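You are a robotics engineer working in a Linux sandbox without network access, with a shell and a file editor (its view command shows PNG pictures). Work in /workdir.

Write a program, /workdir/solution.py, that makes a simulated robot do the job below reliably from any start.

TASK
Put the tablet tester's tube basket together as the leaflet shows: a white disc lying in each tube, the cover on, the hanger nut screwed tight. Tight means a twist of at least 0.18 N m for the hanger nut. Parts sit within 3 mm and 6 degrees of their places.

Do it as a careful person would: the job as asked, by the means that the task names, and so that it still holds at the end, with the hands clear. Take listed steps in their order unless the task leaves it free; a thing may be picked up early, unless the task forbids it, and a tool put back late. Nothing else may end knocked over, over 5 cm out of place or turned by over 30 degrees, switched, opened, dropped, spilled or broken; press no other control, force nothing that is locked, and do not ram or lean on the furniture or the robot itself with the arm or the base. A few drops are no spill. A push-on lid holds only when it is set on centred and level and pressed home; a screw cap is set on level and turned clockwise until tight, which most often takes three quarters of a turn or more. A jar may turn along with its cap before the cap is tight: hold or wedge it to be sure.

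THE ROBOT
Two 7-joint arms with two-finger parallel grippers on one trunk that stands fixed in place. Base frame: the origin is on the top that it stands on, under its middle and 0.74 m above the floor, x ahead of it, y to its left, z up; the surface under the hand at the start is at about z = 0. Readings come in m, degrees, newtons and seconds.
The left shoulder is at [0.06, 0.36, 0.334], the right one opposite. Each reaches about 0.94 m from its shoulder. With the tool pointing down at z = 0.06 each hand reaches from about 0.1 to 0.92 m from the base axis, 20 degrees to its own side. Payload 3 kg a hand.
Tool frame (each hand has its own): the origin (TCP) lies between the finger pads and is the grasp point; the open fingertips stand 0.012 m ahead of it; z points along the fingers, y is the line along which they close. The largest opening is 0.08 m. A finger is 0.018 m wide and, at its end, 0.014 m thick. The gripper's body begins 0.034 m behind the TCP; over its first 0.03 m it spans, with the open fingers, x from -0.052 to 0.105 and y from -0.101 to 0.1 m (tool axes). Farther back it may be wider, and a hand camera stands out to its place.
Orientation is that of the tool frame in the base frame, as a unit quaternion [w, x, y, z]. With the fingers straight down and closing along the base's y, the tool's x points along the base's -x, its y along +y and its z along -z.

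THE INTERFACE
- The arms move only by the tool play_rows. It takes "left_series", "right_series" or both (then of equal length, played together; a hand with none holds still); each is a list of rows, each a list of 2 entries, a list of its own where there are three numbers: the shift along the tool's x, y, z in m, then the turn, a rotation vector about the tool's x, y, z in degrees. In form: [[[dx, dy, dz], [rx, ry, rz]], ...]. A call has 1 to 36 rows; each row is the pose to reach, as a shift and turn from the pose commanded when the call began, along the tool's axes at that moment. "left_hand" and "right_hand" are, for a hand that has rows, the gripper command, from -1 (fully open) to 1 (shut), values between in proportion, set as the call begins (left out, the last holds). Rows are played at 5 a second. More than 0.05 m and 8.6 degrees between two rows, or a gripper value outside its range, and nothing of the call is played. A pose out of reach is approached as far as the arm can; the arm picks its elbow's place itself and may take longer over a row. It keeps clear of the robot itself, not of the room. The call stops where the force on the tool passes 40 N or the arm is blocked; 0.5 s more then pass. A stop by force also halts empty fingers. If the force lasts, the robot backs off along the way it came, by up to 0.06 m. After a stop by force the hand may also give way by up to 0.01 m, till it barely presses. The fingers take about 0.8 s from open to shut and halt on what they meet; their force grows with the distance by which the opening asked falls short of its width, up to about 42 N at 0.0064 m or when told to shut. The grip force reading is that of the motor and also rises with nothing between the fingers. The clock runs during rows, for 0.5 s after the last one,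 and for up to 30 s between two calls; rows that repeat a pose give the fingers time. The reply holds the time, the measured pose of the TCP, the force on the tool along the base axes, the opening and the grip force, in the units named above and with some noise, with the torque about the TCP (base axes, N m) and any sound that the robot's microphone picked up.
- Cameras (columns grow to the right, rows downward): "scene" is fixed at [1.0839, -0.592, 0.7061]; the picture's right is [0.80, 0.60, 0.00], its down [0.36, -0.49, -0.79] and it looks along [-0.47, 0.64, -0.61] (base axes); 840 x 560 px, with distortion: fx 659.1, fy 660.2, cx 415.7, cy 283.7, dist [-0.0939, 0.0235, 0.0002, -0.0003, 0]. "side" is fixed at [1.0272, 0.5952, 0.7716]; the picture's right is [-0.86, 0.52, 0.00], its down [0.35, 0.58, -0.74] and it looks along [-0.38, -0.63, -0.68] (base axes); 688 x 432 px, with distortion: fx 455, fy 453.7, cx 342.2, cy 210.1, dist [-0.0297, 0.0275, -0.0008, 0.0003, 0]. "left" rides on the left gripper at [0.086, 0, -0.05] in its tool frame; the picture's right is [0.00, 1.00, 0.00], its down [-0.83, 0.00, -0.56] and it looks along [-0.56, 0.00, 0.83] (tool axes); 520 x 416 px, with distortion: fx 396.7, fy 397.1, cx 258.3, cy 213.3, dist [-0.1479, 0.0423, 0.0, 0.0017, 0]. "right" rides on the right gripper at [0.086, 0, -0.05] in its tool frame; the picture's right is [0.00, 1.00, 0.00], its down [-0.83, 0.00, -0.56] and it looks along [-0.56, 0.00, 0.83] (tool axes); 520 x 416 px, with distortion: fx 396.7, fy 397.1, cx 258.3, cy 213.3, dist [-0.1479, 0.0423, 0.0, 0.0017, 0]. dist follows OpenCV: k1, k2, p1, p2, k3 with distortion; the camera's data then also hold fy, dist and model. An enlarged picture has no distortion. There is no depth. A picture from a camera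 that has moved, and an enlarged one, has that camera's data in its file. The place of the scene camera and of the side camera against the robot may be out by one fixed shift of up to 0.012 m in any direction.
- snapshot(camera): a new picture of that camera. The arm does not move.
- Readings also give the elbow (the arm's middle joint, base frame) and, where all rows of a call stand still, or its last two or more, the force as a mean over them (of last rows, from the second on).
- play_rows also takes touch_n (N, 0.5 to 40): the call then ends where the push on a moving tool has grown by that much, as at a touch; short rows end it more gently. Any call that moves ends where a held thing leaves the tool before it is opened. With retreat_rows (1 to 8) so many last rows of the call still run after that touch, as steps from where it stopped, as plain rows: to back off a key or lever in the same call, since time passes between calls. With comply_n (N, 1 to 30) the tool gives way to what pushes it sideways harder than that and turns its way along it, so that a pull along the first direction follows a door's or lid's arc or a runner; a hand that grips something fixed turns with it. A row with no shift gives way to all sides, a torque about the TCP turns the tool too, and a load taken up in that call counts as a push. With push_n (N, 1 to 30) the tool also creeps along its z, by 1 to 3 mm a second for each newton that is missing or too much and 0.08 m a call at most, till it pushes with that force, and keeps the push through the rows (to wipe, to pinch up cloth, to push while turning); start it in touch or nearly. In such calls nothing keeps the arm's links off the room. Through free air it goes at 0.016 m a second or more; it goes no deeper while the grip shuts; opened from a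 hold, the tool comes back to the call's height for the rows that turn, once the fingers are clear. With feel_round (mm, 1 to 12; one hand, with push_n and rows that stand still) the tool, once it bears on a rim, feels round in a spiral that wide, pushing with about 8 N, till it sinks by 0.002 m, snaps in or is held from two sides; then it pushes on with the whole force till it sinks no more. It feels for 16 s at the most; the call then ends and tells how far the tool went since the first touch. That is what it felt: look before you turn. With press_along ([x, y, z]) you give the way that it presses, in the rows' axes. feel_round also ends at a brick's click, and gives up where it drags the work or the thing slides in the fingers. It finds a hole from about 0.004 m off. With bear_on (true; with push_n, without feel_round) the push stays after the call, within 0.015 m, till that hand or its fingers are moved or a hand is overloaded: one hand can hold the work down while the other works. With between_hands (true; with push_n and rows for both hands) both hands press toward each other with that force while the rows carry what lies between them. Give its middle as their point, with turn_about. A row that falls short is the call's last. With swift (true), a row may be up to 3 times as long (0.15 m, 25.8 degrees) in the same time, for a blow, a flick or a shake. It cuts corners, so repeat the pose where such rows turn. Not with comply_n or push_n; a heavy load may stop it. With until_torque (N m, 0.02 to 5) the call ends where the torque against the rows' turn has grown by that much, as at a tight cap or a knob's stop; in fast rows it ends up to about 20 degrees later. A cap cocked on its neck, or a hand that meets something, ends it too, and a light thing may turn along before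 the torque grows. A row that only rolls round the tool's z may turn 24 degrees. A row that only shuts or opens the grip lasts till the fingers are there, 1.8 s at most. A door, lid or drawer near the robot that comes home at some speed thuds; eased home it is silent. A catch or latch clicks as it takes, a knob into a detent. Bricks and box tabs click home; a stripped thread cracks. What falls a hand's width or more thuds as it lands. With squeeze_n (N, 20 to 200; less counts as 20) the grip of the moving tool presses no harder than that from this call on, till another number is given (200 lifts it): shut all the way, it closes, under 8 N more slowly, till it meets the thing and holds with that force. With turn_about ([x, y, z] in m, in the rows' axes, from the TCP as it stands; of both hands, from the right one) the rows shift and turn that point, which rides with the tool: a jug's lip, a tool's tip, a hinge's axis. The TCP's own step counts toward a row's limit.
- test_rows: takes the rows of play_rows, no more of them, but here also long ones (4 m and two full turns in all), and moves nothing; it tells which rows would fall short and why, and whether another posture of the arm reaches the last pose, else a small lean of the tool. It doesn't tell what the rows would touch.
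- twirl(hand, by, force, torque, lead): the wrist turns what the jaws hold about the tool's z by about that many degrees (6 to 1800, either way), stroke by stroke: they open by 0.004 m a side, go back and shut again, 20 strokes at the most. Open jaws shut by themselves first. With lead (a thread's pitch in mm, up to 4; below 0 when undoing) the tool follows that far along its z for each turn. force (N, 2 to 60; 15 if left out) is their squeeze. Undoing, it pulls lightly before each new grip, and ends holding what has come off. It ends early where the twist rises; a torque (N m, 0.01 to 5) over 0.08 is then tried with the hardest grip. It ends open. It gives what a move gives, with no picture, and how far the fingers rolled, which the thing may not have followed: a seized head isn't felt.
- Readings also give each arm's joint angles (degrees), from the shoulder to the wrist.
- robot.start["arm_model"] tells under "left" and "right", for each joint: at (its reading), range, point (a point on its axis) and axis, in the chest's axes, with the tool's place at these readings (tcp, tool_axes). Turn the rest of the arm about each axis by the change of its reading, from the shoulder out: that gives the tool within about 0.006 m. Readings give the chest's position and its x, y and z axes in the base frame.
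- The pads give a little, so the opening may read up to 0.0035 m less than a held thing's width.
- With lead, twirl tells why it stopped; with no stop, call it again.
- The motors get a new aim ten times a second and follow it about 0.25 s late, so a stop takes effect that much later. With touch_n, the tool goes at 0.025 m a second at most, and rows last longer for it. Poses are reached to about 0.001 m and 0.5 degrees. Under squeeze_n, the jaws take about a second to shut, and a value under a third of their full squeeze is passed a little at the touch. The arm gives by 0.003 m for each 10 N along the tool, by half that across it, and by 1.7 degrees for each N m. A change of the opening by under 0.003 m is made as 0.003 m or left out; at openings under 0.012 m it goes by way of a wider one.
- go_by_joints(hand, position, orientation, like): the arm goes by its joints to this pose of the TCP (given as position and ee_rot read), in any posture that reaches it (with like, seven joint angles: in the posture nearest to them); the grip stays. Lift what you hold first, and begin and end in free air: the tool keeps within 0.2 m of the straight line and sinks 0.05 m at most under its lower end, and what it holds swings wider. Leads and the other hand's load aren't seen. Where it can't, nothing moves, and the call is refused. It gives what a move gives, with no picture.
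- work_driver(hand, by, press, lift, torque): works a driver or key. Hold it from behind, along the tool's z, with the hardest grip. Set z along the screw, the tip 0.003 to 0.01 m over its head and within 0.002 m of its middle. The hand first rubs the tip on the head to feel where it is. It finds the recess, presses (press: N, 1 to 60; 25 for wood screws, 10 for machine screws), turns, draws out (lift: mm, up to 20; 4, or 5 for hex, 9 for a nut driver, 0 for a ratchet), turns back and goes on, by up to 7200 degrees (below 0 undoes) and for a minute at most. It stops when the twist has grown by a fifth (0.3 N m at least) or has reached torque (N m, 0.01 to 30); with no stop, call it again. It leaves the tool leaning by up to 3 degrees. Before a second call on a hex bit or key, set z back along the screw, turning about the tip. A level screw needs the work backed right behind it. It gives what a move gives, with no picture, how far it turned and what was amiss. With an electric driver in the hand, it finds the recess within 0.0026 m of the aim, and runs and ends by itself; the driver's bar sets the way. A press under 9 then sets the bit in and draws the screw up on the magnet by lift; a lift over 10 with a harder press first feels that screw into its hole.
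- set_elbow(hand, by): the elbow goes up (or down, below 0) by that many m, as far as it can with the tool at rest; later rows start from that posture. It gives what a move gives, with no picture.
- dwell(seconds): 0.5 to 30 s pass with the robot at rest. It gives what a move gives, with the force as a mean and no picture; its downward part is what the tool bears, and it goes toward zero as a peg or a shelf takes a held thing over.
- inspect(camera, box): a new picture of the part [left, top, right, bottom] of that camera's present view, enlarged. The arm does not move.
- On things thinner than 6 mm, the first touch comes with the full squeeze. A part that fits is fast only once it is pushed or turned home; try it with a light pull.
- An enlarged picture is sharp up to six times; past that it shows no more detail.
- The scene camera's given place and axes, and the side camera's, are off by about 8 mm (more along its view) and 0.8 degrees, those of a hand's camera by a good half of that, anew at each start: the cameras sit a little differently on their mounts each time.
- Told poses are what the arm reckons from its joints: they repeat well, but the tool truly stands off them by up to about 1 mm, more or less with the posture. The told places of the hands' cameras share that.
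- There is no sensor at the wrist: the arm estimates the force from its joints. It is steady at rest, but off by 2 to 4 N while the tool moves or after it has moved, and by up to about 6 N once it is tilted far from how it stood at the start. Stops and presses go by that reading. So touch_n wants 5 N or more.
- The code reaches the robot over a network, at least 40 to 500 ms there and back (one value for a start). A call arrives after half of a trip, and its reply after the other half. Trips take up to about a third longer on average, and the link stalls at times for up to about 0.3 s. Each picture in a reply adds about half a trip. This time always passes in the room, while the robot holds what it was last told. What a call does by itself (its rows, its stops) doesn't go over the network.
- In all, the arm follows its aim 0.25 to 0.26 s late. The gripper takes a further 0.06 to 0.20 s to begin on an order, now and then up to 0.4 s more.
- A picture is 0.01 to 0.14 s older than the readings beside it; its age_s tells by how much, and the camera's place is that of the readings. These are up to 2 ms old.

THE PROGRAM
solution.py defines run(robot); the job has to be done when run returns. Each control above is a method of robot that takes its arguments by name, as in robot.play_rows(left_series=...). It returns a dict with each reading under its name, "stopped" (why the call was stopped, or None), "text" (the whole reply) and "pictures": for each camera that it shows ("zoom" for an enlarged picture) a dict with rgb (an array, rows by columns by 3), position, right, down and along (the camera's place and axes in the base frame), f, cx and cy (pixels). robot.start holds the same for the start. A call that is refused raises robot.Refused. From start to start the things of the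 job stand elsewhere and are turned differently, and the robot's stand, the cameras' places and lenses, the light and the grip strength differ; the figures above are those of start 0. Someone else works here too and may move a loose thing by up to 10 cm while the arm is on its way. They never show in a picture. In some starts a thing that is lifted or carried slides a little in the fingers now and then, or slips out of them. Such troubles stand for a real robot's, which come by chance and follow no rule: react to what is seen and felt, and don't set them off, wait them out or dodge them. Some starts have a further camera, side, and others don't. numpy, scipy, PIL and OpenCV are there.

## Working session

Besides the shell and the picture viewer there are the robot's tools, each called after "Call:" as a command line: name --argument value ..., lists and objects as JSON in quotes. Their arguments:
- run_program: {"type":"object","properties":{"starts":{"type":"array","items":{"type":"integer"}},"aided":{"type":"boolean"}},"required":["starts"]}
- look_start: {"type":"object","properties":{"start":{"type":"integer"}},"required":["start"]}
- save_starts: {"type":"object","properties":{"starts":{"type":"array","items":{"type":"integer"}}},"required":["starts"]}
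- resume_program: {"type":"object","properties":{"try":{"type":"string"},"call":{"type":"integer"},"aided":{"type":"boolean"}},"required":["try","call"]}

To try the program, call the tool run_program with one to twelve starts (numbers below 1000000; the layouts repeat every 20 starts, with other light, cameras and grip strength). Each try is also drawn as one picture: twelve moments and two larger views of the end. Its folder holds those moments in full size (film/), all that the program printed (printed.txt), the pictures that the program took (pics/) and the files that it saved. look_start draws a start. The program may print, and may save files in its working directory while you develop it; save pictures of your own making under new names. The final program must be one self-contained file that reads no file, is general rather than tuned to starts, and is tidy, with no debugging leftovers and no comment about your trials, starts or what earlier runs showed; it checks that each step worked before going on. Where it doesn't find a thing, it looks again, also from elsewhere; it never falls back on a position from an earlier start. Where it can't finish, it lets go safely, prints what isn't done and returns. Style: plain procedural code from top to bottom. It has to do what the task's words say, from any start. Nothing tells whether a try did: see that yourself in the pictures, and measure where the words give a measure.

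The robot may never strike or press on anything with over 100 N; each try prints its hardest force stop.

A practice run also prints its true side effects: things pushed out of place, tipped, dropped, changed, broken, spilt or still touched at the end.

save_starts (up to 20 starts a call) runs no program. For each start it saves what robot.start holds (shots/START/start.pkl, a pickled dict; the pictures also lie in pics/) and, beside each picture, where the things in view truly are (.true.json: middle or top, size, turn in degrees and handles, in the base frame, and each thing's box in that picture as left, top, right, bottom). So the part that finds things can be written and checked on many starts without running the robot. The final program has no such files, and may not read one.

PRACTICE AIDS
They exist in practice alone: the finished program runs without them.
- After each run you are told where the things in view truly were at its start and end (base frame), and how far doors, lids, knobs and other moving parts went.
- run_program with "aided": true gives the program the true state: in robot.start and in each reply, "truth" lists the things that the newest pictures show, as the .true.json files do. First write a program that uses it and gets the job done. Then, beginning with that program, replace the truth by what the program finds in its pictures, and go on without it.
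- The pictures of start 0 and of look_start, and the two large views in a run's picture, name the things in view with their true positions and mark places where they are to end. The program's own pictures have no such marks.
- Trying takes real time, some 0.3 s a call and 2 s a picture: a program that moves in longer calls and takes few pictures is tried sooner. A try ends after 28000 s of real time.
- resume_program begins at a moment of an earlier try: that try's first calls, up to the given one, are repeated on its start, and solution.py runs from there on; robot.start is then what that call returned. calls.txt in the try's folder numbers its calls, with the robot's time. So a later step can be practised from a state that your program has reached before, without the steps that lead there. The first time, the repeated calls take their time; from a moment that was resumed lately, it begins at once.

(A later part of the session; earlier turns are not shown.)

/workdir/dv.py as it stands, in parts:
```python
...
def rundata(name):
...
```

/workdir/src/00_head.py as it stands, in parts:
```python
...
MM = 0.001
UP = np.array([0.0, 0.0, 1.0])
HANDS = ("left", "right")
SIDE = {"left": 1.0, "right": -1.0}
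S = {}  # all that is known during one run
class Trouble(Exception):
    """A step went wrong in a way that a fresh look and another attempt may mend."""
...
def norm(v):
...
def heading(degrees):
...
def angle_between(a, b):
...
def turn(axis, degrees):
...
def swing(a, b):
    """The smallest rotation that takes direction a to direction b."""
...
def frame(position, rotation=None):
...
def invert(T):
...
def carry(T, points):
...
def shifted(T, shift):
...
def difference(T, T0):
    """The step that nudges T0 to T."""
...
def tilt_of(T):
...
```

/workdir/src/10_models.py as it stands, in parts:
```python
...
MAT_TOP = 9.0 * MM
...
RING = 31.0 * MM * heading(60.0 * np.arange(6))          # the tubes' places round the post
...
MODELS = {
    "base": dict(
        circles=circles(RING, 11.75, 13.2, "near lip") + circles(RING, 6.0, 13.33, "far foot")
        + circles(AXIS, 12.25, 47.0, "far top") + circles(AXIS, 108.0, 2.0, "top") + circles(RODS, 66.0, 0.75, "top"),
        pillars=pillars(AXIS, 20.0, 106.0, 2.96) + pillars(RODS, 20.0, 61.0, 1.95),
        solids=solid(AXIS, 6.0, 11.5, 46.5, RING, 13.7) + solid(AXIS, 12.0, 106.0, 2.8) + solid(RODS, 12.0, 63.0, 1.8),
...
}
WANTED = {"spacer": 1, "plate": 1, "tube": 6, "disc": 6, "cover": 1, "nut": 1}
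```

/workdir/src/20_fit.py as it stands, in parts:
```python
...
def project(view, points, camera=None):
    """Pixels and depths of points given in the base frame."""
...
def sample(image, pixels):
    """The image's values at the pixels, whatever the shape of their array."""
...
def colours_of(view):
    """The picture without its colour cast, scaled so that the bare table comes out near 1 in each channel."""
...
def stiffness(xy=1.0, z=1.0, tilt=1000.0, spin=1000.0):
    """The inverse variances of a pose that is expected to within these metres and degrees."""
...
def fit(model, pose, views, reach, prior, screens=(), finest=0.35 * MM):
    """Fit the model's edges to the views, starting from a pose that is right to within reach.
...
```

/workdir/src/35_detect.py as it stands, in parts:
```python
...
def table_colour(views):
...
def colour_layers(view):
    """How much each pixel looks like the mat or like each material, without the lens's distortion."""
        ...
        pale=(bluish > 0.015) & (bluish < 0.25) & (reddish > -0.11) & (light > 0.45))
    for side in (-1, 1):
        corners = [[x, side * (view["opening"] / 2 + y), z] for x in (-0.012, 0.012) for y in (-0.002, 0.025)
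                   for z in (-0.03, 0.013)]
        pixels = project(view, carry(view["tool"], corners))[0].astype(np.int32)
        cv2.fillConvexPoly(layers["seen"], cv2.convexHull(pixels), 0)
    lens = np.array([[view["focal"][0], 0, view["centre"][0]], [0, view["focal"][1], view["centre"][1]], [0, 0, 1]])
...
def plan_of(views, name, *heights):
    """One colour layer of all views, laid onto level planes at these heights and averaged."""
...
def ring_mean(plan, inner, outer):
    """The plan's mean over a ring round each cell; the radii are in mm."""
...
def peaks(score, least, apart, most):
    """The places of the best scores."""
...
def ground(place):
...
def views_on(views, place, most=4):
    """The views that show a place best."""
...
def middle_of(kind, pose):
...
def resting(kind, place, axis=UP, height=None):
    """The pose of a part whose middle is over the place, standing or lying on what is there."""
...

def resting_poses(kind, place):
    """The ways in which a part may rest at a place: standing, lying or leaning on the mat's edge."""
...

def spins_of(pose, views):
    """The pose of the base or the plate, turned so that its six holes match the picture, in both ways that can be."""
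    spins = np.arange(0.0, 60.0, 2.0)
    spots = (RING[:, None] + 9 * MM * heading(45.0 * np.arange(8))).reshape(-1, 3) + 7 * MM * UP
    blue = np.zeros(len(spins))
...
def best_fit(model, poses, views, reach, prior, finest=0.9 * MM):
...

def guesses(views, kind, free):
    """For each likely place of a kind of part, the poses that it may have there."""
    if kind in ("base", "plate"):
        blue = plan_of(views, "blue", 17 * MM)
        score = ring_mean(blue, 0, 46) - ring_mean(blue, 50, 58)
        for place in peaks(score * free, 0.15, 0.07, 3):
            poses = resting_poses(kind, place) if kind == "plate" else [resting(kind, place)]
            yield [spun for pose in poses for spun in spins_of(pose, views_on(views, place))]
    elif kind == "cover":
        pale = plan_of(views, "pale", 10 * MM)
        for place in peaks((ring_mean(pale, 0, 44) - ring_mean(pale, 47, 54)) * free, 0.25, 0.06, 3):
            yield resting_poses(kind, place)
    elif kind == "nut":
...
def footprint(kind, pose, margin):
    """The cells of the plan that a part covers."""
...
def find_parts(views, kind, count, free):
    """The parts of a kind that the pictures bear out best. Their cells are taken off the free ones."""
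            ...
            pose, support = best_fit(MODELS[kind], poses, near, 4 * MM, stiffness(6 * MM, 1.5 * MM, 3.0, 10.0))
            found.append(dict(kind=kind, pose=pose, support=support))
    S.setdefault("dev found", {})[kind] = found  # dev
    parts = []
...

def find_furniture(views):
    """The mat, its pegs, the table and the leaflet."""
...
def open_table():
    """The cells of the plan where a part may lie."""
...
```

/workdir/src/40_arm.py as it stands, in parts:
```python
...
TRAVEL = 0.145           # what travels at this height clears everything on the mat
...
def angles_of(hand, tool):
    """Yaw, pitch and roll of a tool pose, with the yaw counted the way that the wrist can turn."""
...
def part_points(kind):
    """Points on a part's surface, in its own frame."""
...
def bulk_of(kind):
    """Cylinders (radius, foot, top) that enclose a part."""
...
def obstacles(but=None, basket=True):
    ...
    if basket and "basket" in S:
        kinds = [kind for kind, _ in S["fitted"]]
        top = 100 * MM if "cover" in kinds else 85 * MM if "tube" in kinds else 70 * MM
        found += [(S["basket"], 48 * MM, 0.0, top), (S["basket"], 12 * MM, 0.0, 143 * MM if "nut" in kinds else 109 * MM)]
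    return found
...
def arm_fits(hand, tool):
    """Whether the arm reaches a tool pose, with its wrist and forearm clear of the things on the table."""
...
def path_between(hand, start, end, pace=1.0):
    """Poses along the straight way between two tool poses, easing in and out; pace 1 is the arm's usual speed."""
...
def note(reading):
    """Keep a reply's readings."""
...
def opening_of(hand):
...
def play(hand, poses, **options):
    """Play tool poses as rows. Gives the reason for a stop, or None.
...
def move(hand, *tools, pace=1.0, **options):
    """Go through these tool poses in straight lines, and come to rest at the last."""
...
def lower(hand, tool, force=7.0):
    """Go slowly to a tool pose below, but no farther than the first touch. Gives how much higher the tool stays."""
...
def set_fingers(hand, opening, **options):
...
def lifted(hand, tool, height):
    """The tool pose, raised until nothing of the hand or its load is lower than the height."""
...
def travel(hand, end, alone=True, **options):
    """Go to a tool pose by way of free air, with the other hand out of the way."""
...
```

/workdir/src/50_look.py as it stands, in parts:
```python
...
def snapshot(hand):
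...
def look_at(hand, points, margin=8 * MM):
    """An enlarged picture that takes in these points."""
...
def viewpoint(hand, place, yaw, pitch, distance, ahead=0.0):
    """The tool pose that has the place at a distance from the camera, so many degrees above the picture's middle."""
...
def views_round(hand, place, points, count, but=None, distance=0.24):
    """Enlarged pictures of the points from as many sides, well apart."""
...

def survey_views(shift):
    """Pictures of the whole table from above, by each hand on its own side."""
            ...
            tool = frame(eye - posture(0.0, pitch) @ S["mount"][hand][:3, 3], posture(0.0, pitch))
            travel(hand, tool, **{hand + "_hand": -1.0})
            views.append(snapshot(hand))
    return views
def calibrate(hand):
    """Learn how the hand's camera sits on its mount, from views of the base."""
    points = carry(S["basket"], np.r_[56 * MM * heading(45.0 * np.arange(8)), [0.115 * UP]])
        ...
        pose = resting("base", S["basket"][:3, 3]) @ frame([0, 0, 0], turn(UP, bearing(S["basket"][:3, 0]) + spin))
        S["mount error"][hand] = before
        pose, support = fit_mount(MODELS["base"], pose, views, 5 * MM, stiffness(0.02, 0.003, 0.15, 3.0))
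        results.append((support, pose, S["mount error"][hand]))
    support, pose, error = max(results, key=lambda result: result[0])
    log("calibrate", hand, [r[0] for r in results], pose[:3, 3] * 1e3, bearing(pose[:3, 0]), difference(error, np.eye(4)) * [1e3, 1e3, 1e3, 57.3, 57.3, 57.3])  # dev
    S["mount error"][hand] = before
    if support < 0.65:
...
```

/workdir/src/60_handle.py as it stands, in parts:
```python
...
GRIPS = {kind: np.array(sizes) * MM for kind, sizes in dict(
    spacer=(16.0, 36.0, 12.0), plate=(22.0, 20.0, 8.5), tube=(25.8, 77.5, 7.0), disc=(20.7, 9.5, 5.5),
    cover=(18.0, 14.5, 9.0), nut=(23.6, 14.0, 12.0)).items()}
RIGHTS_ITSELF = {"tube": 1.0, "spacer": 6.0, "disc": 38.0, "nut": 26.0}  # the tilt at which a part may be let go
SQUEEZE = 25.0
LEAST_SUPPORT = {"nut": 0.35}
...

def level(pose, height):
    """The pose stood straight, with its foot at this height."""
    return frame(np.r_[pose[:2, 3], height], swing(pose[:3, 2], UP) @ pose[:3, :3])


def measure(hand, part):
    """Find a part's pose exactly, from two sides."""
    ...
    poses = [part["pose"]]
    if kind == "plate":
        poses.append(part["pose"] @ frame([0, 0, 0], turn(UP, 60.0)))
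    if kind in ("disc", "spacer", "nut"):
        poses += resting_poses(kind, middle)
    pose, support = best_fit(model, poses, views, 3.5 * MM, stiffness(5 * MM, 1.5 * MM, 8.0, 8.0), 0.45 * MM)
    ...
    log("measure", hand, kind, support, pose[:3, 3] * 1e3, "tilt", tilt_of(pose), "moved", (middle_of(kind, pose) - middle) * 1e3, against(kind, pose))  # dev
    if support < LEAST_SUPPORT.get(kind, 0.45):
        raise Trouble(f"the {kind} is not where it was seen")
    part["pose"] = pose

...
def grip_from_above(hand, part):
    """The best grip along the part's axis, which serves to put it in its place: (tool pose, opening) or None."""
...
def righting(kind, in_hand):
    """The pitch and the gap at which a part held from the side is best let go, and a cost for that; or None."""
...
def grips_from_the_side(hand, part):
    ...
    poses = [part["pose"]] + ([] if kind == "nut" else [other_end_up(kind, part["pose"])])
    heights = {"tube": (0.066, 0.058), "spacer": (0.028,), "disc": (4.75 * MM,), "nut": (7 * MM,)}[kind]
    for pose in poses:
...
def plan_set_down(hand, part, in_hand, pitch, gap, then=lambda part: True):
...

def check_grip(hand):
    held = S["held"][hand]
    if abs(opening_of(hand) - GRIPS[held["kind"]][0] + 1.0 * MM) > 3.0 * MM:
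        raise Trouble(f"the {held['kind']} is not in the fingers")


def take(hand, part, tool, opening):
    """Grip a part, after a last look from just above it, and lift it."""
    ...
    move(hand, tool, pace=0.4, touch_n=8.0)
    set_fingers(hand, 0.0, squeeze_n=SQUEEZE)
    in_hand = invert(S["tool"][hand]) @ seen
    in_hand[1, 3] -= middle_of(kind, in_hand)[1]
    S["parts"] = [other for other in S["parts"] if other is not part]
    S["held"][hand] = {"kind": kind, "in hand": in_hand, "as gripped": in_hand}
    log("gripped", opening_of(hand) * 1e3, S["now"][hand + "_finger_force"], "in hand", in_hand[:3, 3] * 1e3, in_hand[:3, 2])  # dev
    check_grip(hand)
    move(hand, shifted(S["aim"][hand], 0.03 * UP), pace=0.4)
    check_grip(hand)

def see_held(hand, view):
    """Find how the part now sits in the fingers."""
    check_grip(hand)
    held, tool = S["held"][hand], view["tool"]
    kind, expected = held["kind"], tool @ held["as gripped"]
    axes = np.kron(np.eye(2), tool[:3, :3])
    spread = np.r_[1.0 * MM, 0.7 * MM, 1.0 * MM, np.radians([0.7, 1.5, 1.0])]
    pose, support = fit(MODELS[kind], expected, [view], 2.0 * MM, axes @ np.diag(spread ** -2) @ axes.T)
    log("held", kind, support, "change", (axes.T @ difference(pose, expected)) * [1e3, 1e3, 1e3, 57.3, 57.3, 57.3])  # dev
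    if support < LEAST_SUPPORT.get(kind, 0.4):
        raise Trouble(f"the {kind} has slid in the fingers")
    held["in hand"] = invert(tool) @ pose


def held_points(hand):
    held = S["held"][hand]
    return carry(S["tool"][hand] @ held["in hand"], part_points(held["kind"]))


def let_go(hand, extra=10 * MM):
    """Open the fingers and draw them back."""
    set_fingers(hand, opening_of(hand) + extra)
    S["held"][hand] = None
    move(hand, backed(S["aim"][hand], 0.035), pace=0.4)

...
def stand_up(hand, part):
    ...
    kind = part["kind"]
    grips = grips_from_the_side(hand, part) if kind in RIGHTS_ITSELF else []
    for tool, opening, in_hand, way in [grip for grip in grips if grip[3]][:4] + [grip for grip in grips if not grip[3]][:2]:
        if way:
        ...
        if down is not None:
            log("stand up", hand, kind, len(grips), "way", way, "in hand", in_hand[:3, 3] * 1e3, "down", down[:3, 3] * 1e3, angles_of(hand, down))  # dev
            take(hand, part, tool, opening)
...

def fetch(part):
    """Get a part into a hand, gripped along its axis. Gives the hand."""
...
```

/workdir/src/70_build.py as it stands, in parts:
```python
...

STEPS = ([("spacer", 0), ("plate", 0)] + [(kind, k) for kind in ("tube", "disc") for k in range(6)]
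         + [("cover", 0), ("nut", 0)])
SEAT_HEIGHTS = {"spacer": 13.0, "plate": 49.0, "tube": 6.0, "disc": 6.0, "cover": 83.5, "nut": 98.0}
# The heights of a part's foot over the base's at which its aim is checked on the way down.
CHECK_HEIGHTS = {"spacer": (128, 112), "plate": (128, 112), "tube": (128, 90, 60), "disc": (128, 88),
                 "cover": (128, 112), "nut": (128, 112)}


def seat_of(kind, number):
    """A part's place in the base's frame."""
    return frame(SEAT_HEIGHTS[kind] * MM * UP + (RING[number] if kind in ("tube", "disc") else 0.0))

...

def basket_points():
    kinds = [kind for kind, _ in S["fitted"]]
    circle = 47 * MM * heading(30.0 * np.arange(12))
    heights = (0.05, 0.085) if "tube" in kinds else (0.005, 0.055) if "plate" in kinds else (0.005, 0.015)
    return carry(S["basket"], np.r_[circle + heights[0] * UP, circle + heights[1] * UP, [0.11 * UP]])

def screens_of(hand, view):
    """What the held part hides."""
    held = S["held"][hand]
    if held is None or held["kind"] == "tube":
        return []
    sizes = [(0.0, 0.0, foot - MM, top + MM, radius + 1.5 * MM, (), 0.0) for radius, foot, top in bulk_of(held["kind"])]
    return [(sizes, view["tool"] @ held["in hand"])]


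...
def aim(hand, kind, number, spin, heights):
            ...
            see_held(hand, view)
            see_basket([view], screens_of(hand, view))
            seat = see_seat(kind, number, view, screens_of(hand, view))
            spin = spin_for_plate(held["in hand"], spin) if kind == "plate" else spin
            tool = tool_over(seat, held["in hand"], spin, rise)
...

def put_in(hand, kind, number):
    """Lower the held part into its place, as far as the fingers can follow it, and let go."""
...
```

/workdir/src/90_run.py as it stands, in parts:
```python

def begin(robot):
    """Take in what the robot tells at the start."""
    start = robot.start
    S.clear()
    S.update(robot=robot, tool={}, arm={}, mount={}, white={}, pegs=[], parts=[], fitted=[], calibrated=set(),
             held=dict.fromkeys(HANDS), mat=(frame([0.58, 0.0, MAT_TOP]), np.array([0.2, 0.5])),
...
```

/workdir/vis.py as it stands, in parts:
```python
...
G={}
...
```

View /workdir/v/a.png

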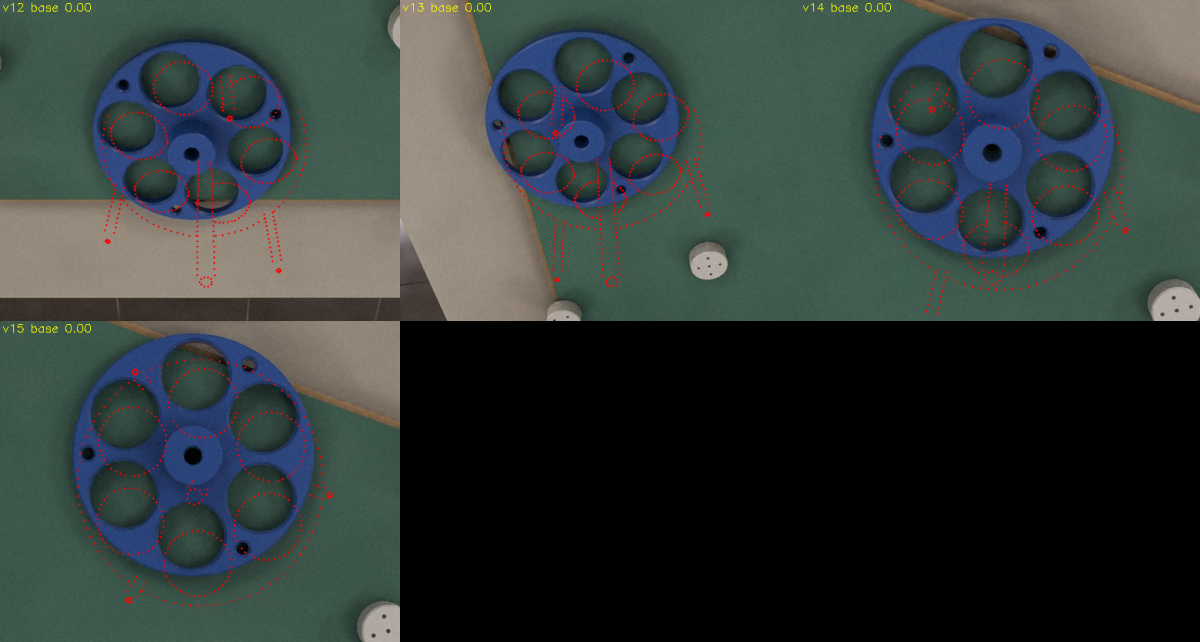

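```bash
cd /workdir && python3 - <<'EOF'
p='src/35_detect.py'; s=open(p).read()
s=s.replace('''def spins_of(pose, views):
    """The pose of the base or the plate, turned so that its six holes match the picture, in both ways that can be."""
    spins = np.arange(0.0, 60.0, 2.0)
    spots = (RING[:, None] + 9 * MM * heading(45.0 * np.arange(8))).reshape(-1, 3) + 7 * MM * UP''','''def spins_of(pose, views, height=7 * MM):
    """The pose of the base or the plate, turned so that its six holes match the picture, in both ways that can be."""
    spins = np.arange(0.0, 60.0, 2.0)
    spots = (RING[:, None] + 9 * MM * heading(45.0 * np.arange(8))).reshape(-1, 3) + height * UP''')
s=s.replace('''    if kind in ("base", "plate"):
        blue = plan_of(views, "blue", 17 * MM)
        score = ring_mean(blue, 0, 46) - ring_mean(blue, 50, 58)
        for place in peaks(score * free, 0.15, 0.07, 3):
            poses = resting_poses(kind, place) if kind == "plate" else [resting(kind, place)]
            yield [spun for pose in poses for spun in spins_of(pose, views_on(views, place))]
''','''    if kind == "plate":
        for place in round_patches(plan_of(views, "blue", 17 * MM), free):
            yield [spun for pose in resting_poses(kind, place) for spun in spins_of(pose, views_on(views, place))]
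''')
s=s.replace('''        pale = plan_of(views, "pale", 10 * MM)
        for place in peaks((ring_mean(pale, 0, 44) - ring_mean(pale, 47, 54)) * free, 0.25, 0.06, 3):
''','''        for place in round_patches(plan_of(views, "pale", 10 * MM), free):
''')
s=s.replace('''def guesses(views''','''def round_patches(plan, free):
    """The places where a colour covers a patch as wide as the basket."""
    return peaks((ring_mean(plan, 0, 44) - ring_mean(plan, 49, 57)) * free, 0.12, 0.07, 3)


def guesses(views''')
s=s.replace('''def find_furniture(views):''','''def find_basket(views):
    """Poses that the basket may have, the likeliest first. Each picture is fitted alone, as the cameras may not be
    calibrated yet, and what looks more like the loose guide plate goes last."""
    holes = 52 * MM if has("plate") else 7 * MM
    plan = plan_of(views, "pale", MAT_TOP + 85 * MM) if has("cover") else plan_of(views, "blue", MAT_TOP + holes)
    prior, found = stiffness(8 * MM, 1.5 * MM, 0.5, 10.0), []
    for place in round_patches(plan, open_table()):
        fits, merit = [], 0.0
        for view in views_on(views, place + holes * UP, 3):
            poses = spins_of(resting("base", place), [view], holes)
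            fits.append(best_fit(basket_model(), poses, [view], 7 * MM, prior))
            merit += fits[-1][1] - (0.0 if has("plate") else best_fit(MODELS["plate"], poses, [view], 7 * MM, prior)[1])
        if fits:
            found.append((merit / len(fits), max(fits, key=lambda one: one[1])[0]))
    log("find basket", [(merit, pose[:3, 3] * 1e3) for merit, pose in found])  # dev
    return [level(pose, ground(pose[:3, 3])) for _, pose in sorted(found, key=lambda one: -one[0])]


def find_furniture(views):''')
s=s.replace('''def resting_poses(kind''','''def level(pose, height):
    """The pose stood straight, with its foot at this height."""
    return frame(np.r_[pose[:2, 3], height], swing(pose[:3, 2], UP) @ pose[:3, :3])


def resting_poses(kind''')
s=s.replace('''    for side in (-1, 1):
        corners = [[x, side * (view["opening"] / 2 + y), z] for x in (-0.012, 0.012) for y in (-0.002, 0.025)
                   for z in (-0.03, 0.013)]
        pixels = project(view, carry(view["tool"], corners))[0].astype(np.int32)
''','''    in_the_way = [[[x, side * (view["opening"] / 2 + y), z] for x in (-0.012, 0.012) for y in (-0.002, 0.025)
                   for z in (-0.03, 0.013)] for side in (-1, 1)]
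    held = S["held"][view["hand"]]
    for corners in in_the_way + ([carry(held["in hand"], part_points(held["kind"]))] if held else []):
        pixels = project(view, carry(view["tool"], corners))[0].astype(np.int32)
''')
open(p,'w').write(s)

p='src/60_handle.py'; s=open(p).read()
a=s.index('def level('); b=s.index('def measure(')
s=s[:a]+s[b:]
open(p,'w').write(s)

p='src/10_models.py'; s=open(p).read()
s=s.replace('''WANTED = {"spacer": 1, "plate": 1, "tube": 6, "disc": 6, "cover": 1, "nut": 1}
''','''STEPS = ([("spacer", 0), ("plate", 0)] + [(kind, k) for kind in ("tube", "disc") for k in range(6)]
         + [("cover", 0), ("nut", 0)])
SEAT_HEIGHTS = {"spacer": 13.0, "plate": 49.0, "tube": 6.0, "disc": 6.0, "cover": 83.5, "nut": 98.0}


def has(kind):
    """Whether a part of this kind is on the basket."""
    return (kind, 0) in S["fitted"]


''')
q=open('src/70_build.py').read()
a=q.index('def seat_of'); b=q.index('def basket_points')
s+=q[a:b].rstrip()+'\n'; q=q[:a]+q[b:]
a=q.index('STEPS = '); b=q.index('# The heights of')
q=q[:a]+q[b:]
q=q.replace('''    kinds = [kind for kind, _ in S["fitted"]]
    circle = 47''','''    circle = 47''').replace('if "tube" in kinds else (0.005, 0.055) if "plate" in kinds','if has("tube") else (0.005, 0.055) if has("plate")')
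open(p,'w').write(s); open('src/70_build.py','w').write(q)
p='src/40_arm.py'; s=open(p).read()
s=s.replace('''        kinds = [kind for kind, _ in S["fitted"]]
        top = 100 * MM if "cover" in kinds else 85 * MM if "tube" in kinds else 70 * MM
''','''        top = 100 * MM if has("cover") else 85 * MM if has("tube") else 70 * MM
''').replace('143 * MM if "nut" in kinds','143 * MM if has("nut")')
open(p,'w').write(s)
EOF
cat t9.py | head -50; cat vis.py | head -20; cat dat.py
```

```text
from vis import *
import time,sys
globals().update(lib())
cal=pickle.load(open('cal.pkl','rb'))
NAME={'plate':'basket guide plate'}
ims=[]
def show(V,parts):
    im=cv2.cvtColor(np.clip(plan_of(V,'light',0.012)*170,0,255).astype(np.uint8),cv2.COLOR_GRAY2BGR)
    im[~open_table(),0]=0
    P=lambda p:tuple(plan_cells(p).round().astype(int))
    for p in parts:
        c=cv2.findContours(footprint(p['kind'],p['pose'],0),0,1)[0]; cv2.drawContours(im,c,-1,(0,0,255),2)
    for p in S['pegs']: cv2.circle(im,P(p),7,(0,255,0),2)
    m,h=S['mat']; cv2.polylines(im,[np.array([P(carry(m,[a*h[0],b*h[1],0])) for a,b in ((1,1),(1,-1),(-1,-1),(-1,1))])],True,(255,0,0),1)
    cv2.line(im,P(carry(S['leaflet'],[0,.21,0])),P(carry(S['leaflet'],[0,-.21,0])),(255,0,255),2)
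    return im
def compare(kind,parts,T):
    tr=[t for t in T if t['name']==NAME.get(kind,'basket '+kind)]; o=[]
    for p in sorted(S['dev found'][kind],key=lambda p:-p['support']):
        m=middle_of(kind,p['pose']); used=any(p is q for q in parts)
        if tr:
            t=min(tr,key=lambda t:norm(m-t['centre'])); e=norm(m-t['centre'])*1000; dt=abs(min(tilt_of(p['pose']),180-tilt_of(p['pose']))-min(t['tilt'],180-t['tilt']))
            dy=wrap(bearing(p['pose'][:3,0])-t['yaw'],120) if kind in('base','plate') else 0
        else: e=dt=dy=0
        if used: o.append('%.2f'%p['support']+('' if e<3 and dt<8 and abs(dy)<4 else '(!e%.0f t%.0f y%.0f)'%(e,dt,dy))+(' tilt %.0f dir %.0f'%(tilt_of(p['pose']),bearing(p['pose'][:3,2])) if kind=='nut' else ''))
        elif e>=6 and not any(x.startswith('x') for x in o): o.append('x%.2f'%p['support'])
    return kind+' '+' '.join(o)+(' MISSING' if len(parts)<len(tr) else '')
if __name__=='__main__':
  for s in STARTS:
    V,T=views_of(s); S.update(cal[s][0]); V=[v for i,v in enumerate(v for v in V if v['tag']=='survey') if i not in (4,10)]
    t0=time.time()
    for v in V: colour_layers(v)
    find_furniture(V); free=open_table(); allp=[]; out=[]
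    for kind,n in (('base',1),('plate',1),('cover',1),('nut',1),('tube',6),('spacer',1),('disc',6)):
        parts=find_parts(V,kind,n,free); allp+=parts; out.append(compare(kind,parts,T))
    print(s,'%.0fs'%(time.time()-t0),(S['mat'][1]*2000).round(),len(S['pegs']),' | '.join(out))
    ims.append(show(V,allp))
  mont(ims,'v/a.png',3,520)
import pickle,cv2,numpy as np,glob
from mont import mont
G={}
def lib(*names):
    src=''.join(open(f).read() for f in sorted(glob.glob('src/[0-9]*.py')) if not names or f[4:6] in names)
    exec(compile(src,'lib','exec'),G); return G
from dat import *
from scipy.spatial.transform import Rotation
def views_of(s,run='004'):
    d=load(s,run); S=G['S']; S['mount error']={h:np.eye(4) for h in ('left','right')}; V=[]
    for v in d['views']:
        q=v['read']['ee_rot']; T=G['frame'](v['read']['position'],Rotation.from_quat(q[1:]+q[:1]).as_matrix())
        w=G['make_view'](v['hand'],v,T,0.08); w['tag']=v['tag']; V.append(w)
    S['white']={}
    for h in ('left','right'):
        px=np.concatenate([w['rgb'][:300].reshape(-1,3) for w in V if w['hand']==h and w['tag']=='survey']).astype(float)
        l=px.sum(1); S['white'][h]=np.median(px[l>np.percentile(l,70)],axis=0)
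    return V,d['truth']
def draw(model,pose,view,scale=2,img=None,col=(0,0,255),screens=()):
    im=cv2.resize(view['rgb'][...,::-1].copy(),None,fx=scale,fy=scale,interpolation=cv2.INTER_CUBIC) if img is None else img
import pickle,cv2,numpy as np,glob
STARTS=[0,1,2,3,4,6,7,8,12,13,14,17]
def load(s,run='004'):
    d=pickle.load(open(f'runs/{run}_start{s}/data.pkl','rb'))
    for v in d['views']: v['rgb']=cv2.imdecode(np.frombuffer(v['png'],np.uint8),1)
    return d
```

```bash
cd /workdir && python3 - <<'EOF'
p='src/60_handle.py'; s=open(p).read()
a=s.index('def see_held'); b=s.index('def held_points')
s=s[:a]+'''def see_held(hand, view):
    """Find how the part now sits in the fingers. It may have slid along the pads, or swung between them."""
    check_grip(hand)
    held, tool = S["held"][hand], view["tool"]
    kind, expected = held["kind"], tool @ held["as gripped"]
    axes = np.kron(np.eye(2), tool[:3, :3])
    prior = axes @ np.diag(np.r_[1.0 * MM, 0.7 * MM, 1.0 * MM, np.radians([0.7, 1.5, 1.0])] ** -2) @ axes.T
    pose, support = fit(MODELS[kind], expected, [view], 2.0 * MM, prior)
    if support < 0.65 or norm(difference(pose, expected)[:3]) > 2.0 * MM:
        pivot = frame(6 * MM * UP)
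        slides = [pivot @ frame([x * MM, 0.0, z * MM], turn([0, 1, 0], swung)) @ invert(pivot)
                  for x in (-3, 0, 3) for z in (-2, 1, 4, 7) for swung in (0, -4, 4, -9, 9, -16, 16)]
        slid, backing = best_fit(MODELS[kind], [tool @ slide @ held["as gripped"] for slide in slides], [view],
                                 2.0 * MM, prior / 4, 0.35 * MM)
        log("slid?", kind, support, backing, (axes.T @ difference(slid, expected)) * [1e3, 1e3, 1e3, 57.3, 57.3, 57.3])  # dev
        if backing > support + 0.08:
            pose, support, held["as gripped"] = slid, backing, invert(tool) @ slid
    log("held", kind, support, "change", (axes.T @ difference(pose, expected)) * [1e3, 1e3, 1e3, 57.3, 57.3, 57.3])  # dev
    if support < LEAST_SUPPORT.get(kind, 0.4):
        raise Trouble(f"the {kind} can't be made out in the fingers")
    held["in hand"] = invert(tool) @ pose


'''+s[b:]
s=s.replace('''    set_fingers(hand, 0.0, squeeze_n=SQUEEZE)
    in_hand = invert(S["tool"][hand]) @ seen
    in_hand[1, 3] -= middle_of(kind, in_hand)[1]
    S["parts"] = [other for other in S["parts"] if other is not part]
    S["held"][hand] = {"kind": kind, "in hand": in_hand, "as gripped": in_hand}
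    log("gripped", opening_of(hand) * 1e3, S["now"][hand + "_finger_force"], "in hand", in_hand[:3, 3] * 1e3, in_hand[:3, 2])  # dev
    check_grip(hand)
''','''    S["parts"] = [other for other in S["parts"] if other is not part]
    close_on(hand, kind, seen)
''')
s=s.replace('''def take(hand, part''','''def close_on(hand, kind, pose):
    set_fingers(hand, 0.0, squeeze_n=SQUEEZE)
    in_hand = invert(S["tool"][hand]) @ pose
    in_hand[1, 3] -= middle_of(kind, in_hand)[1]
    S["held"][hand] = {"kind": kind, "in hand": in_hand, "as gripped": in_hand}
    log("gripped", opening_of(hand) * 1e3, S["now"][hand + "_finger_force"], "in hand", in_hand[:3, 3] * 1e3, in_hand[:3, 2])  # dev
    check_grip(hand)


def take(hand, part''')
s=s.replace('''    if support < LEAST_SUPPORT.get(kind, 0.45):
        raise''','''    if support < LEAST_SUPPORT.get(kind, 0.45):
        S["mistaken"].append((kind, middle))
        raise''')
a=s.index('def fetch(')
s=s[:a]+'''def put_down(hand):
    """Get rid of what a hand holds: stand it on a free place of the mat."""
    held = S["held"][hand]
    part = dict(kind=held["kind"], support=1.0)
    way = righting(held["kind"], held["in hand"])
    pitch, gap = way[1:] if way else (0.0, 0.0)
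    tool = plan_set_down(hand, part, held["in hand"], pitch, gap)
    if tool is None:
        raise Trouble(f"there is nowhere to put the {held['kind']} down")
    S["parts"].append(dict(part, pose=set_down(hand, tool, gap)))


def hands_for(part):
    return HANDS if part["pose"][1, 3] > 0 else HANDS[::-1]


def within_grasp(part):
    """Whether a hand can get at a part as it lies."""
    if tilt_of(part["pose"]) <= 20.0:
        return any(grip_from_above(hand, part) for hand in hands_for(part))
    return any(grips_from_the_side(hand, part) for hand in hands_for(part))


def make_room(part):
    """Move away a neighbour that keeps the hands from a part."""
    distance = lambda other: norm(middle_of(other["kind"], other["pose"]) - middle_of(part["kind"], part["pose"]))
    neighbours = sorted([other for other in S["parts"] if other is not part and distance(other) < 0.14], key=distance)
    helpful, parts = [], S["parts"]
    for other in neighbours:
        S["parts"] = [one for one in parts if one is not other]
        helpful.append(within_grasp(part))
    S["parts"] = parts
    for _, other in sorted(zip(helpful, neighbours), key=lambda pair: not pair[0]):
        if within_grasp(other):
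            put_down(fetch(other))
            return
    raise Trouble(f"no hand can get at the {part['kind']}")


def fetch(part):
    """Get a part into a hand, gripped along its axis. Gives the hand."""
    for _ in range(5):
        measure(hands_for(part)[0], part)
        for hand in hands_for(part):
            grip = grip_from_above(hand, part)
            if grip:
                take(hand, part, *grip)
                return hand
        if tilt_of(part["pose"]) <= 20.0 or not any(stand_up(hand, part) for hand in hands_for(part)):
            make_room(part)
    raise Trouble(f"the {part['kind']} can't be taken up")
'''
s=s.replace('RIGHTS_ITSELF = {"tube": 1.0, "spacer": 6.0, "disc": 38.0, "nut": 26.0}  # the tilt at which a part may be let go','''# The tilt at which a part may be let go and still comes to stand.
RIGHTS_ITSELF = {"tube": 1.0, "spacer": 6.0, "disc": 38.0, "nut": 26.0, "plate": 10.0, "cover": 10.0}''')
s=s.replace('''    grips = grips_from_the_side(hand, part) if kind in RIGHTS_ITSELF else []
''','''    grips = grips_from_the_side(hand, part)
''')
s=s.replace('''"nut": (7 * MM,)}[kind]''','''"nut": (7 * MM,)}.get(kind, ())''')
open(p,'w').write(s)

p='src/70_build.py'; s=open(p).read()
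a=s.index('def put_in')
s=s[:a]+'''def enter(hand, kind, number, spin, heights):
    """Lower the held part into its place, as far as the fingers can follow it. Where it catches, aim again."""
    for _ in range(4):
        seat, spin = aim(hand, kind, number, spin, heights)
        in_hand, rise = S["held"][hand]["in hand"], lowest_rise(hand, seat, spin, basket_cylinders())
        if rise is None:
            raise Trouble(f"the {kind} sits badly in the fingers")
        short = lower(hand, tool_over(seat, in_hand, spin, rise + 0.3 * MM))
        log("enter", kind, number, "rise", rise * 1e3, "short", short * 1e3, S["now"][hand + "_ft_force"])  # dev
        check_grip(hand)
        if short < (9.0 if kind == "nut" else 1.8) * MM:
            return
        heights = heights[-1:]
        move(hand, tool_over(seat, in_hand, spin, (heights[0] - SEAT_HEIGHTS[kind]) * MM), pace=0.4)
    raise Trouble(f"the {kind} catches on its way in")


def whiteness(view, pose):
    """How light the picture is where the top of a disc would be."""
    spots = np.r_[4 * MM * heading(45.0 * np.arange(8)), 8 * MM * heading(22.5 * np.arange(16))] + 9.5 * MM * UP
    return float(np.median(sample(colours_of(view), project(view, carry(pose, spots))[0])[:, 0]))


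def view_from_above(hand, place):
    """A picture of the basket from straight over a place."""
    yaw = angles_of(hand, S["aim"][hand])[0]
    for turned in (0, 30, -30, 60, -60, 90, -90, 135, -135, 180):
        tool = viewpoint(hand, place, yaw + turned, 18.0, 0.30, 16.0)
        if arm_fits(hand, tool):
            travel(hand, tool)
            view = look_at(hand, basket_points(), 3 * MM)
            see_basket([view])
            return view
    raise Trouble(f"the {hand} hand can't look into the tubes")


def stuck_at(hand, kind, number, released):
    """Look whether a part that was let go has gone all the way into its place. If not, gives where it is."""
    move(hand, lifted(hand, S["aim"][hand], TRAVEL))
    view = look_at(hand, np.r_[basket_points(), carry(released, part_points(kind))], 3 * MM)
    see_basket([view], [(bulk_as_solids(kind), S["basket"] @ seat_of(kind, number))])
    seat = S["basket"] @ seat_of(kind, number)
    seat[:3, :3] = level(released, 0.0)[:3, :3]
    fall = max(released[2, 3] - seat[2, 3], 0.0)
    if kind == "disc":
        pose, support = fit(MODELS[kind], released, [view], 2.0 * MM, stiffness(1.0 * MM, 3 * MM, 3.0))
        log("at the mouth", support, whiteness(view, pose), difference(pose, released) * [1e3, 1e3, 1e3, 57.3, 57.3, 57.3])  # dev
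        view = view_from_above(hand, seat[:3, 3])
        log("whiteness", number, [whiteness(view, S["basket"] @ seat_of("disc", k)) for k in range(6)])  # dev
        return None
    poses = [shifted(seat, rise * UP) for rise in np.arange(0.0, fall + 9 * MM, 4 * MM)]
    pose, support = best_fit(MODELS[kind], poses, [view], 2.0 * MM, stiffness(0.7 * MM, 2 * MM, 1.0, 1.5), 0.35 * MM)
    log("check", kind, number, support, difference(pose, seat) * [1e3, 1e3, 1e3, 57.3, 57.3, 57.3], against(kind, seat))  # dev
    if support < 0.4:
        raise Trouble(f"the {kind} is not in the basket")
    return pose if pose[2, 3] - seat[2, 3] > 2.5 * MM else None


def put_in(hand, kind, number):
    """Put the held part in its place. Where it sticks after it is let go, take it again and begin anew."""
    spin, heights = plan_entry(hand, kind, number), CHECK_HEIGHTS[kind]
    over = lambda height: tool_over(S["basket"] @ seat_of(kind, number), S["held"][hand]["in hand"], spin,
                                    (height - SEAT_HEIGHTS[kind]) * MM)
    travel(hand, over(heights[0]))
    for _ in range(3):
        enter(hand, kind, number, spin, heights)
        if kind == "nut":
            checkpoint()  # dev
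            return screw_tight(hand)
        tool, released = S["aim"][hand], S["tool"][hand] @ S["held"][hand]["in hand"]
        let_go(hand, 7 * MM)
        pose = stuck_at(hand, kind, number, released)
        if pose is None:
            return
        tool = shifted(tool, (pose[:3, 3] - released[:3, 3]) * [1, 1, 0] + max(pose[2, 3] - released[2, 3], -3 * MM) * UP)
        move(hand, shifted(tool, 0.03 * UP))
        lower(hand, tool)
        close_on(hand, kind, pose)
        heights = heights[-1:]
        move(hand, shifted(S["aim"][hand], (over(heights[0])[2, 3] - tool[2, 3]) * UP), pace=0.4)
    raise Trouble(f"the {kind} does not go home")


def screw_tight(hand):
    raise KeyError("nut")
'''
s=s.replace('''def screens_of(hand, view):
    """What the held part hides."""
    held = S["held"][hand]
    if held is None or held["kind"] == "tube":
        return []
    sizes = [(0.0, 0.0, foot - MM, top + MM, radius + 1.5 * MM, (), 0.0) for radius, foot, top in bulk_of(held["kind"])]
    return [(sizes, view["tool"] @ held["in hand"])]
''','''def bulk_as_solids(kind):
    """Solids that take in all that a part may hide."""
    sizes = [] if kind == "tube" else bulk_of(kind)
    return [(0.0, 0.0, foot - MM, top + MM, radius + 1.5 * MM, (), 0.0) for radius, foot, top in sizes]
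''')
s=s.replace('''            see_basket([view], screens_of(hand, view))
            seat = see_seat(kind, number, view, screens_of(hand, view))
''','''            screens = [(bulk_as_solids(kind), view["tool"] @ held["in hand"])]
            see_basket([view], screens)
            seat = see_seat(kind, number, view, screens)
''')
open(p,'w').write(s)

p='src/50_look.py'; s=open(p).read()
s=s.replace('''            travel(hand, tool, **{hand + "_hand": -1.0})
            views.append(snapshot(hand))''','''            travel(hand, tool, **({} if S["held"][hand] else {hand + "_hand": -1.0}))
            views.append(snapshot(hand))''')
s=s.replace('''    """Learn how the hand's camera sits on its mount, from views of the base."""''','''    """Learn how the hand's camera sits on its mount, from views of the base. Gives whether the base was there."""''')
s=s.replace('''    S["mount error"][hand] = before
    if support < 0.65:
        raise Trouble("the base is not where it was seen")
    S["basket"], S["mount error"][hand] = pose, error
    S["calibrated"].add(hand)
''','''    S["mount error"][hand] = error if support > 0.68 else before
    if support > 0.68:
        S["basket"] = pose
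        S["calibrated"].add(hand)
    return support > 0.68
''')
open(p,'w').write(s)

p='src/35_detect.py'; s=open(p).read()
s=s.replace('''            found.append(dict(kind=kind, pose=pose, support=support))
''','''            doubts = sum(other == kind and norm(place - middle_of(kind, pose)) < 0.015 for other, place in S["mistaken"])
            found.append(dict(kind=kind, pose=pose, support=support * 0.6 ** doubts))
''')
open(p,'w').write(s)

p='src/90_run.py'; s=open(p).read()
s=s.replace('parts=[], fitted=[], calibrated=set(),','parts=[], fitted=[], mistaken=[], calibrated=set(),')
a=s.index('def survey')
s=s[:a]+'''def still_loose(kind):
    """How many parts of a kind have yet to be found on the table."""
    in_hands = sum(held is not None and held["kind"] == kind for held in S["held"].values())
    return sum(step[0] == kind and step not in S["fitted"] for step in STEPS) - in_hands


def locate_basket(views):
    """Find the basket in the survey's pictures, and make sure of it from close by."""
    for pose in find_basket(views):
        S["basket"] = pose
        hands = sorted(HANDS, key=lambda hand: S["tool"][hand][1, 3] * SIDE[hand])
        if len(S["calibrated"]) < 2:
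            if all(hand in S["calibrated"] or calibrate(hand) for hand in hands):
                return
        else:
            hand = next((hand for hand in hands_for(dict(pose=pose)) if not S["held"][hand]))
            close = views_round(hand, carry(pose, 0.06 * UP), basket_points(), 2, distance=0.27)
            poses = [pose @ frame([0, 0, 0], turn(UP, spin)) for spin in (0.0, 60.0)]
            S["basket"], support = best_fit(basket_model(), poses, close, 4 * MM, stiffness(6 * MM, MM, 0.1, 4.0), 0.35 * MM)
            log("basket again", support, S["basket"][:3, 3] * 1e3)  # dev
            if support > 0.45:
                return
    raise Trouble("the basket's base is not to be found")


def survey():
    """Find the furniture, the basket and the loose parts. While some are missing, look from other places too."""
    views = []
    for _ in range(2):
        shift = SURVEY_SHIFTS[S["surveys"] % len(SURVEY_SHIFTS)]
        S["surveys"] += 1
        fresh = survey_views(shift)
        for hand in HANDS:
            S["white"].setdefault(hand, table_colour([view for view in fresh if view["hand"] == hand]))
        for view in fresh:
            colour_layers(view)
        if not views:
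            if len(S["calibrated"]) < 2:
                find_furniture(fresh)
            locate_basket(fresh)
        views += fresh
        find_furniture(views)
        free = open_table() & (footprint("base", S["basket"], 3 * MM) == 0)
        kinds = [kind for kind in ("plate", "cover", "nut", "tube", "spacer", "disc") if still_loose(kind)]
        S["parts"] = [part for kind in kinds for part in find_parts(views, kind, still_loose(kind), free)]
        for part in S["parts"]:  # dev
            log("found", part["kind"], part["support"], part["pose"][:3, 3] * 1e3, tilt_of(part["pose"]), against(part["kind"], part["pose"]))  # dev
        if len(S["parts"]) == sum(still_loose(kind) for kind in kinds):
            break


def choose(kind):
    """The part of a kind to take next: one that stands and can be got at, if there is one."""
    parts = sorted([part for part in S["parts"] if part["kind"] == kind],
                   key=lambda part: (tilt_of(part["pose"]) > 20.0, -part["support"]))
    if not parts:
        raise Trouble(f"no {kind} is to be found")
    return next((part for part in parts if within_grasp(part)), parts[0])


def get_clear():
    """After a mishap: note what the hands still hold, and raise them."""
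    for hand in HANDS:
        note(S["robot"].dwell(seconds=0.5))
        if S["held"][hand] and not grips(hand):
            S["held"][hand] = None
        if not S["held"][hand] and opening_of(hand) < 0.012:
            set_fingers(hand, 0.012)
        raised = lifted(hand, S["aim"][hand], TRAVEL)
        play(hand, path_between(hand, S["aim"][hand], raised, 0.4) + [raised])


def work():
    """Take the steps in their order. After a mishap, look at everything afresh and try the step again."""
    mishaps, fresh_look = 0, not S["parts"]
    while len(S["fitted"]) < len(STEPS) and mishaps < 6:
        kind, number = STEPS[len(S["fitted"])]
        try:
            checkpoint()  # dev
            if mishaps:
                get_clear()
            if fresh_look:
                survey()
            hand = next((hand for hand in HANDS if S["held"][hand]), None)
            if hand and (mishaps > 1 or S["held"][hand]["kind"] != kind or angle_between(S["held"][hand]["in hand"][:3, 2], -UP) > 8.0):
                put_down(hand)
                hand = None
            put_in(hand or fetch(choose(kind)), kind, number)
            S["fitted"].append((kind, number))
            mishaps, fresh_look = 0, False
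        except (Trouble, S["robot"].Refused) as trouble:
            print(f"At the {kind}: {trouble}.")
            log("TROUBLE", trouble)  # dev
            mishaps, fresh_look = mishaps + 1, True


def run(robot):
    begin(robot)
    work()
'''
s=s.replace('mistaken=[], calibrated=set(),','mistaken=[], calibrated=set(), surveys=0,')
s=s.replace('''

def begin(robot):''','''

# ---------------------------------------------------------------- the job

SURVEY_SHIFTS = ((0.0, 0.0), (0.03, 0.07), (-0.02, -0.05), (0.02, 0.12))


def begin(robot):''',1)
open(p,'w').write(s)
p='src/60_handle.py'; s=open(p).read()
s=s.replace('''def check_grip(hand):
    held = S["held"][hand]
    if abs(opening_of(hand) - GRIPS[held["kind"]][0] + 1.0 * MM) > 3.0 * MM:
        raise Trouble(f"the {held['kind']} is not in the fingers")
''','''def grips(hand):
    """Whether the fingers stand as wide as the part that they should hold."""
    return abs(opening_of(hand) - GRIPS[S["held"][hand]["kind"]][0] + 1.0 * MM) < 3.0 * MM


def check_grip(hand):
    if not grips(hand):
        raise Trouble(f"the {S['held'][hand]['kind']} is not in the fingers")
''')
s=s.replace('''    grips = grips_from_the_side(hand, part)
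    for tool, opening, in_hand, way in [grip for grip in grips if grip[3]][:4] + [grip for grip in grips if not grip[3]][:2]:''','''    ways = grips_from_the_side(hand, part)
    for tool, opening, in_hand, way in [grip for grip in ways if grip[3]][:4] + [grip for grip in ways if not grip[3]][:2]:''').replace('kind, len(grips), "way"','kind, len(ways), "way"')
open(p,'w').write(s)
EOF
python3 build.py; cat > t13.py <<'EOF'
from dv import *
G['log']=lambda *a: print(*[np.round(x,2) if not isinstance(x,(str,list)) else x if isinstance(x,str) else [(round(m,2),p.round()) for m,p in x] for x in a])
for r in ('012_start25','010_start25'):
    V,T=rundata(r); S['fitted']=[]; S['held']=dict.fromkeys(HANDS); S['mount error']={h:np.eye(4) for h in HANDS}
    for v in V[:12]: colour_layers(v)
    find_furniture(V[:12]); find_basket(V[:12])
    for h in HANDS:
        t=viewpoint(h,np.array([.58,0,.015]),30,18,.3,16); print((t@S['mount'][h])[:3,3])
EOF
python3 t13.py
```

```text
1769 lines
find basket [(-0.1, array([679., 176.,   9.])), (0.16, array([570., -16.,   9.]))]
[ 0.57940776 -0.00063708  0.31499875]
[ 0.57934799 -0.0007005   0.31499848]
find basket [(-0.07, array([679., 176.,   9.])), (0.19, array([570., -17.,   9.]))]
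[ 0.57940776 -0.00063708  0.31499875]
[ 0.57934799 -0.0007005   0.31499848]
```

Call:
run_program --starts '[25]' --aided true

```text
start 25: the program ran to its end; ended at 926 s after 524 calls; force stops 4, the hardest at 53 N; side effects: none; picture: runs/013_start25/film.png
truly, at the start (base frame, m): basket base middle [0.579, -0.011, 0.063], turned 7.0 degrees; basket spacer middle [0.656, 0.009, 0.027], turned -165.0 degrees; basket guide plate middle [0.684, 0.175, 0.019], turned 138.0 degrees; basket tube middle [0.703, -0.26, 0.048], turned 16.0 degrees; basket disc middle [0.598, 0.356, 0.014], turned -89.0 degrees; basket tube middle [0.664, -0.116, 0.048], turned 90.0 degrees; basket disc middle [0.646, 0.08, 0.014], turned -53.0 degrees; basket tube middle [0.461, -0.031, 0.048], turned -18.0 degrees; basket disc middle [0.72, 0.3, 0.014], turned 145.0 degrees; basket tube middle [0.462, -0.32, 0.048], turned 98.0 degrees; basket disc middle [0.63, 0.27, 0.014], turned -86.0 degrees; basket tube middle [0.564, -0.106, 0.048], turned -62.0 degrees; basket disc middle [0.503, 0.082, 0.014], turned 101.0 degrees; basket tube middle [0.704, 0.043, 0.048], turned -136.0 degrees; basket disc middle [0.488, 0.38, 0.014], turned -146.0 degrees; basket cover middle [0.464, 0.267, 0.016], turned 67.0 degrees
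truly, at the end (base frame, m): basket base middle [0.579, -0.011, 0.063], turned 8.0 degrees; basket spacer middle [0.579, -0.011, 0.04], turned -147.0 degrees; basket guide plate middle [0.579, -0.011, 0.068], turned 128.0 degrees; basket tube middle [0.567, -0.04, 0.054], turned 25.0 degrees; basket disc middle [0.59, 0.017, 0.02], turned -123.0 degrees; basket tube middle [0.548, -0.015, 0.054], turned 68.0 degrees; basket disc middle [0.547, -0.015, 0.02], turned -45.0 degrees; basket tube middle [0.56, 0.014, 0.054], turned 5.0 degrees; basket disc middle [0.56, 0.014, 0.02], turned 125.0 degrees; basket tube middle [0.591, 0.018, 0.054], turned 106.0 degrees; basket disc middle [0.609, -0.007, 0.02], turned -111.0 degrees; basket tube middle [0.609, -0.007, 0.054], turned -84.0 degrees; basket disc middle [0.503, 0.082, 0.014], turned 101.0 degrees; basket tube middle [0.598, -0.036, 0.054], turned -143.0 degrees; basket disc middle [0.488, 0.38, 0.014], turned -146.0 degrees; basket cover middle [0.464, 0.267, 0.016], turned 67.0 degrees
At the disc: the disc is not in the fingers.
At the disc: the right arm did not arrive (stopped in row 23 (right hand): the force on the tool passed its limit at 40 N (the readings are from after the stop); the commanded pose is now the measured one).
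At the disc: the basket's base is not to be found.
At the disc: the right arm did not arrive (stopped in row 8 (right hand): the force on the tool passed its limit at 40 N (the readings are from after the stop); the commanded pose is now the measured one).
At the disc: the right arm did not arrive (stopped in row 8 (right hand): the force on the tool passed its limit at 53 N (the readings are from after the stop); the commanded pose is now the measured one).
At the disc: the right arm did not arrive (stopped in row 19 (right hand): the force on the tool passed its limit at 40 N (the readings are from after the stop); the commanded pose is now the measured one).
```

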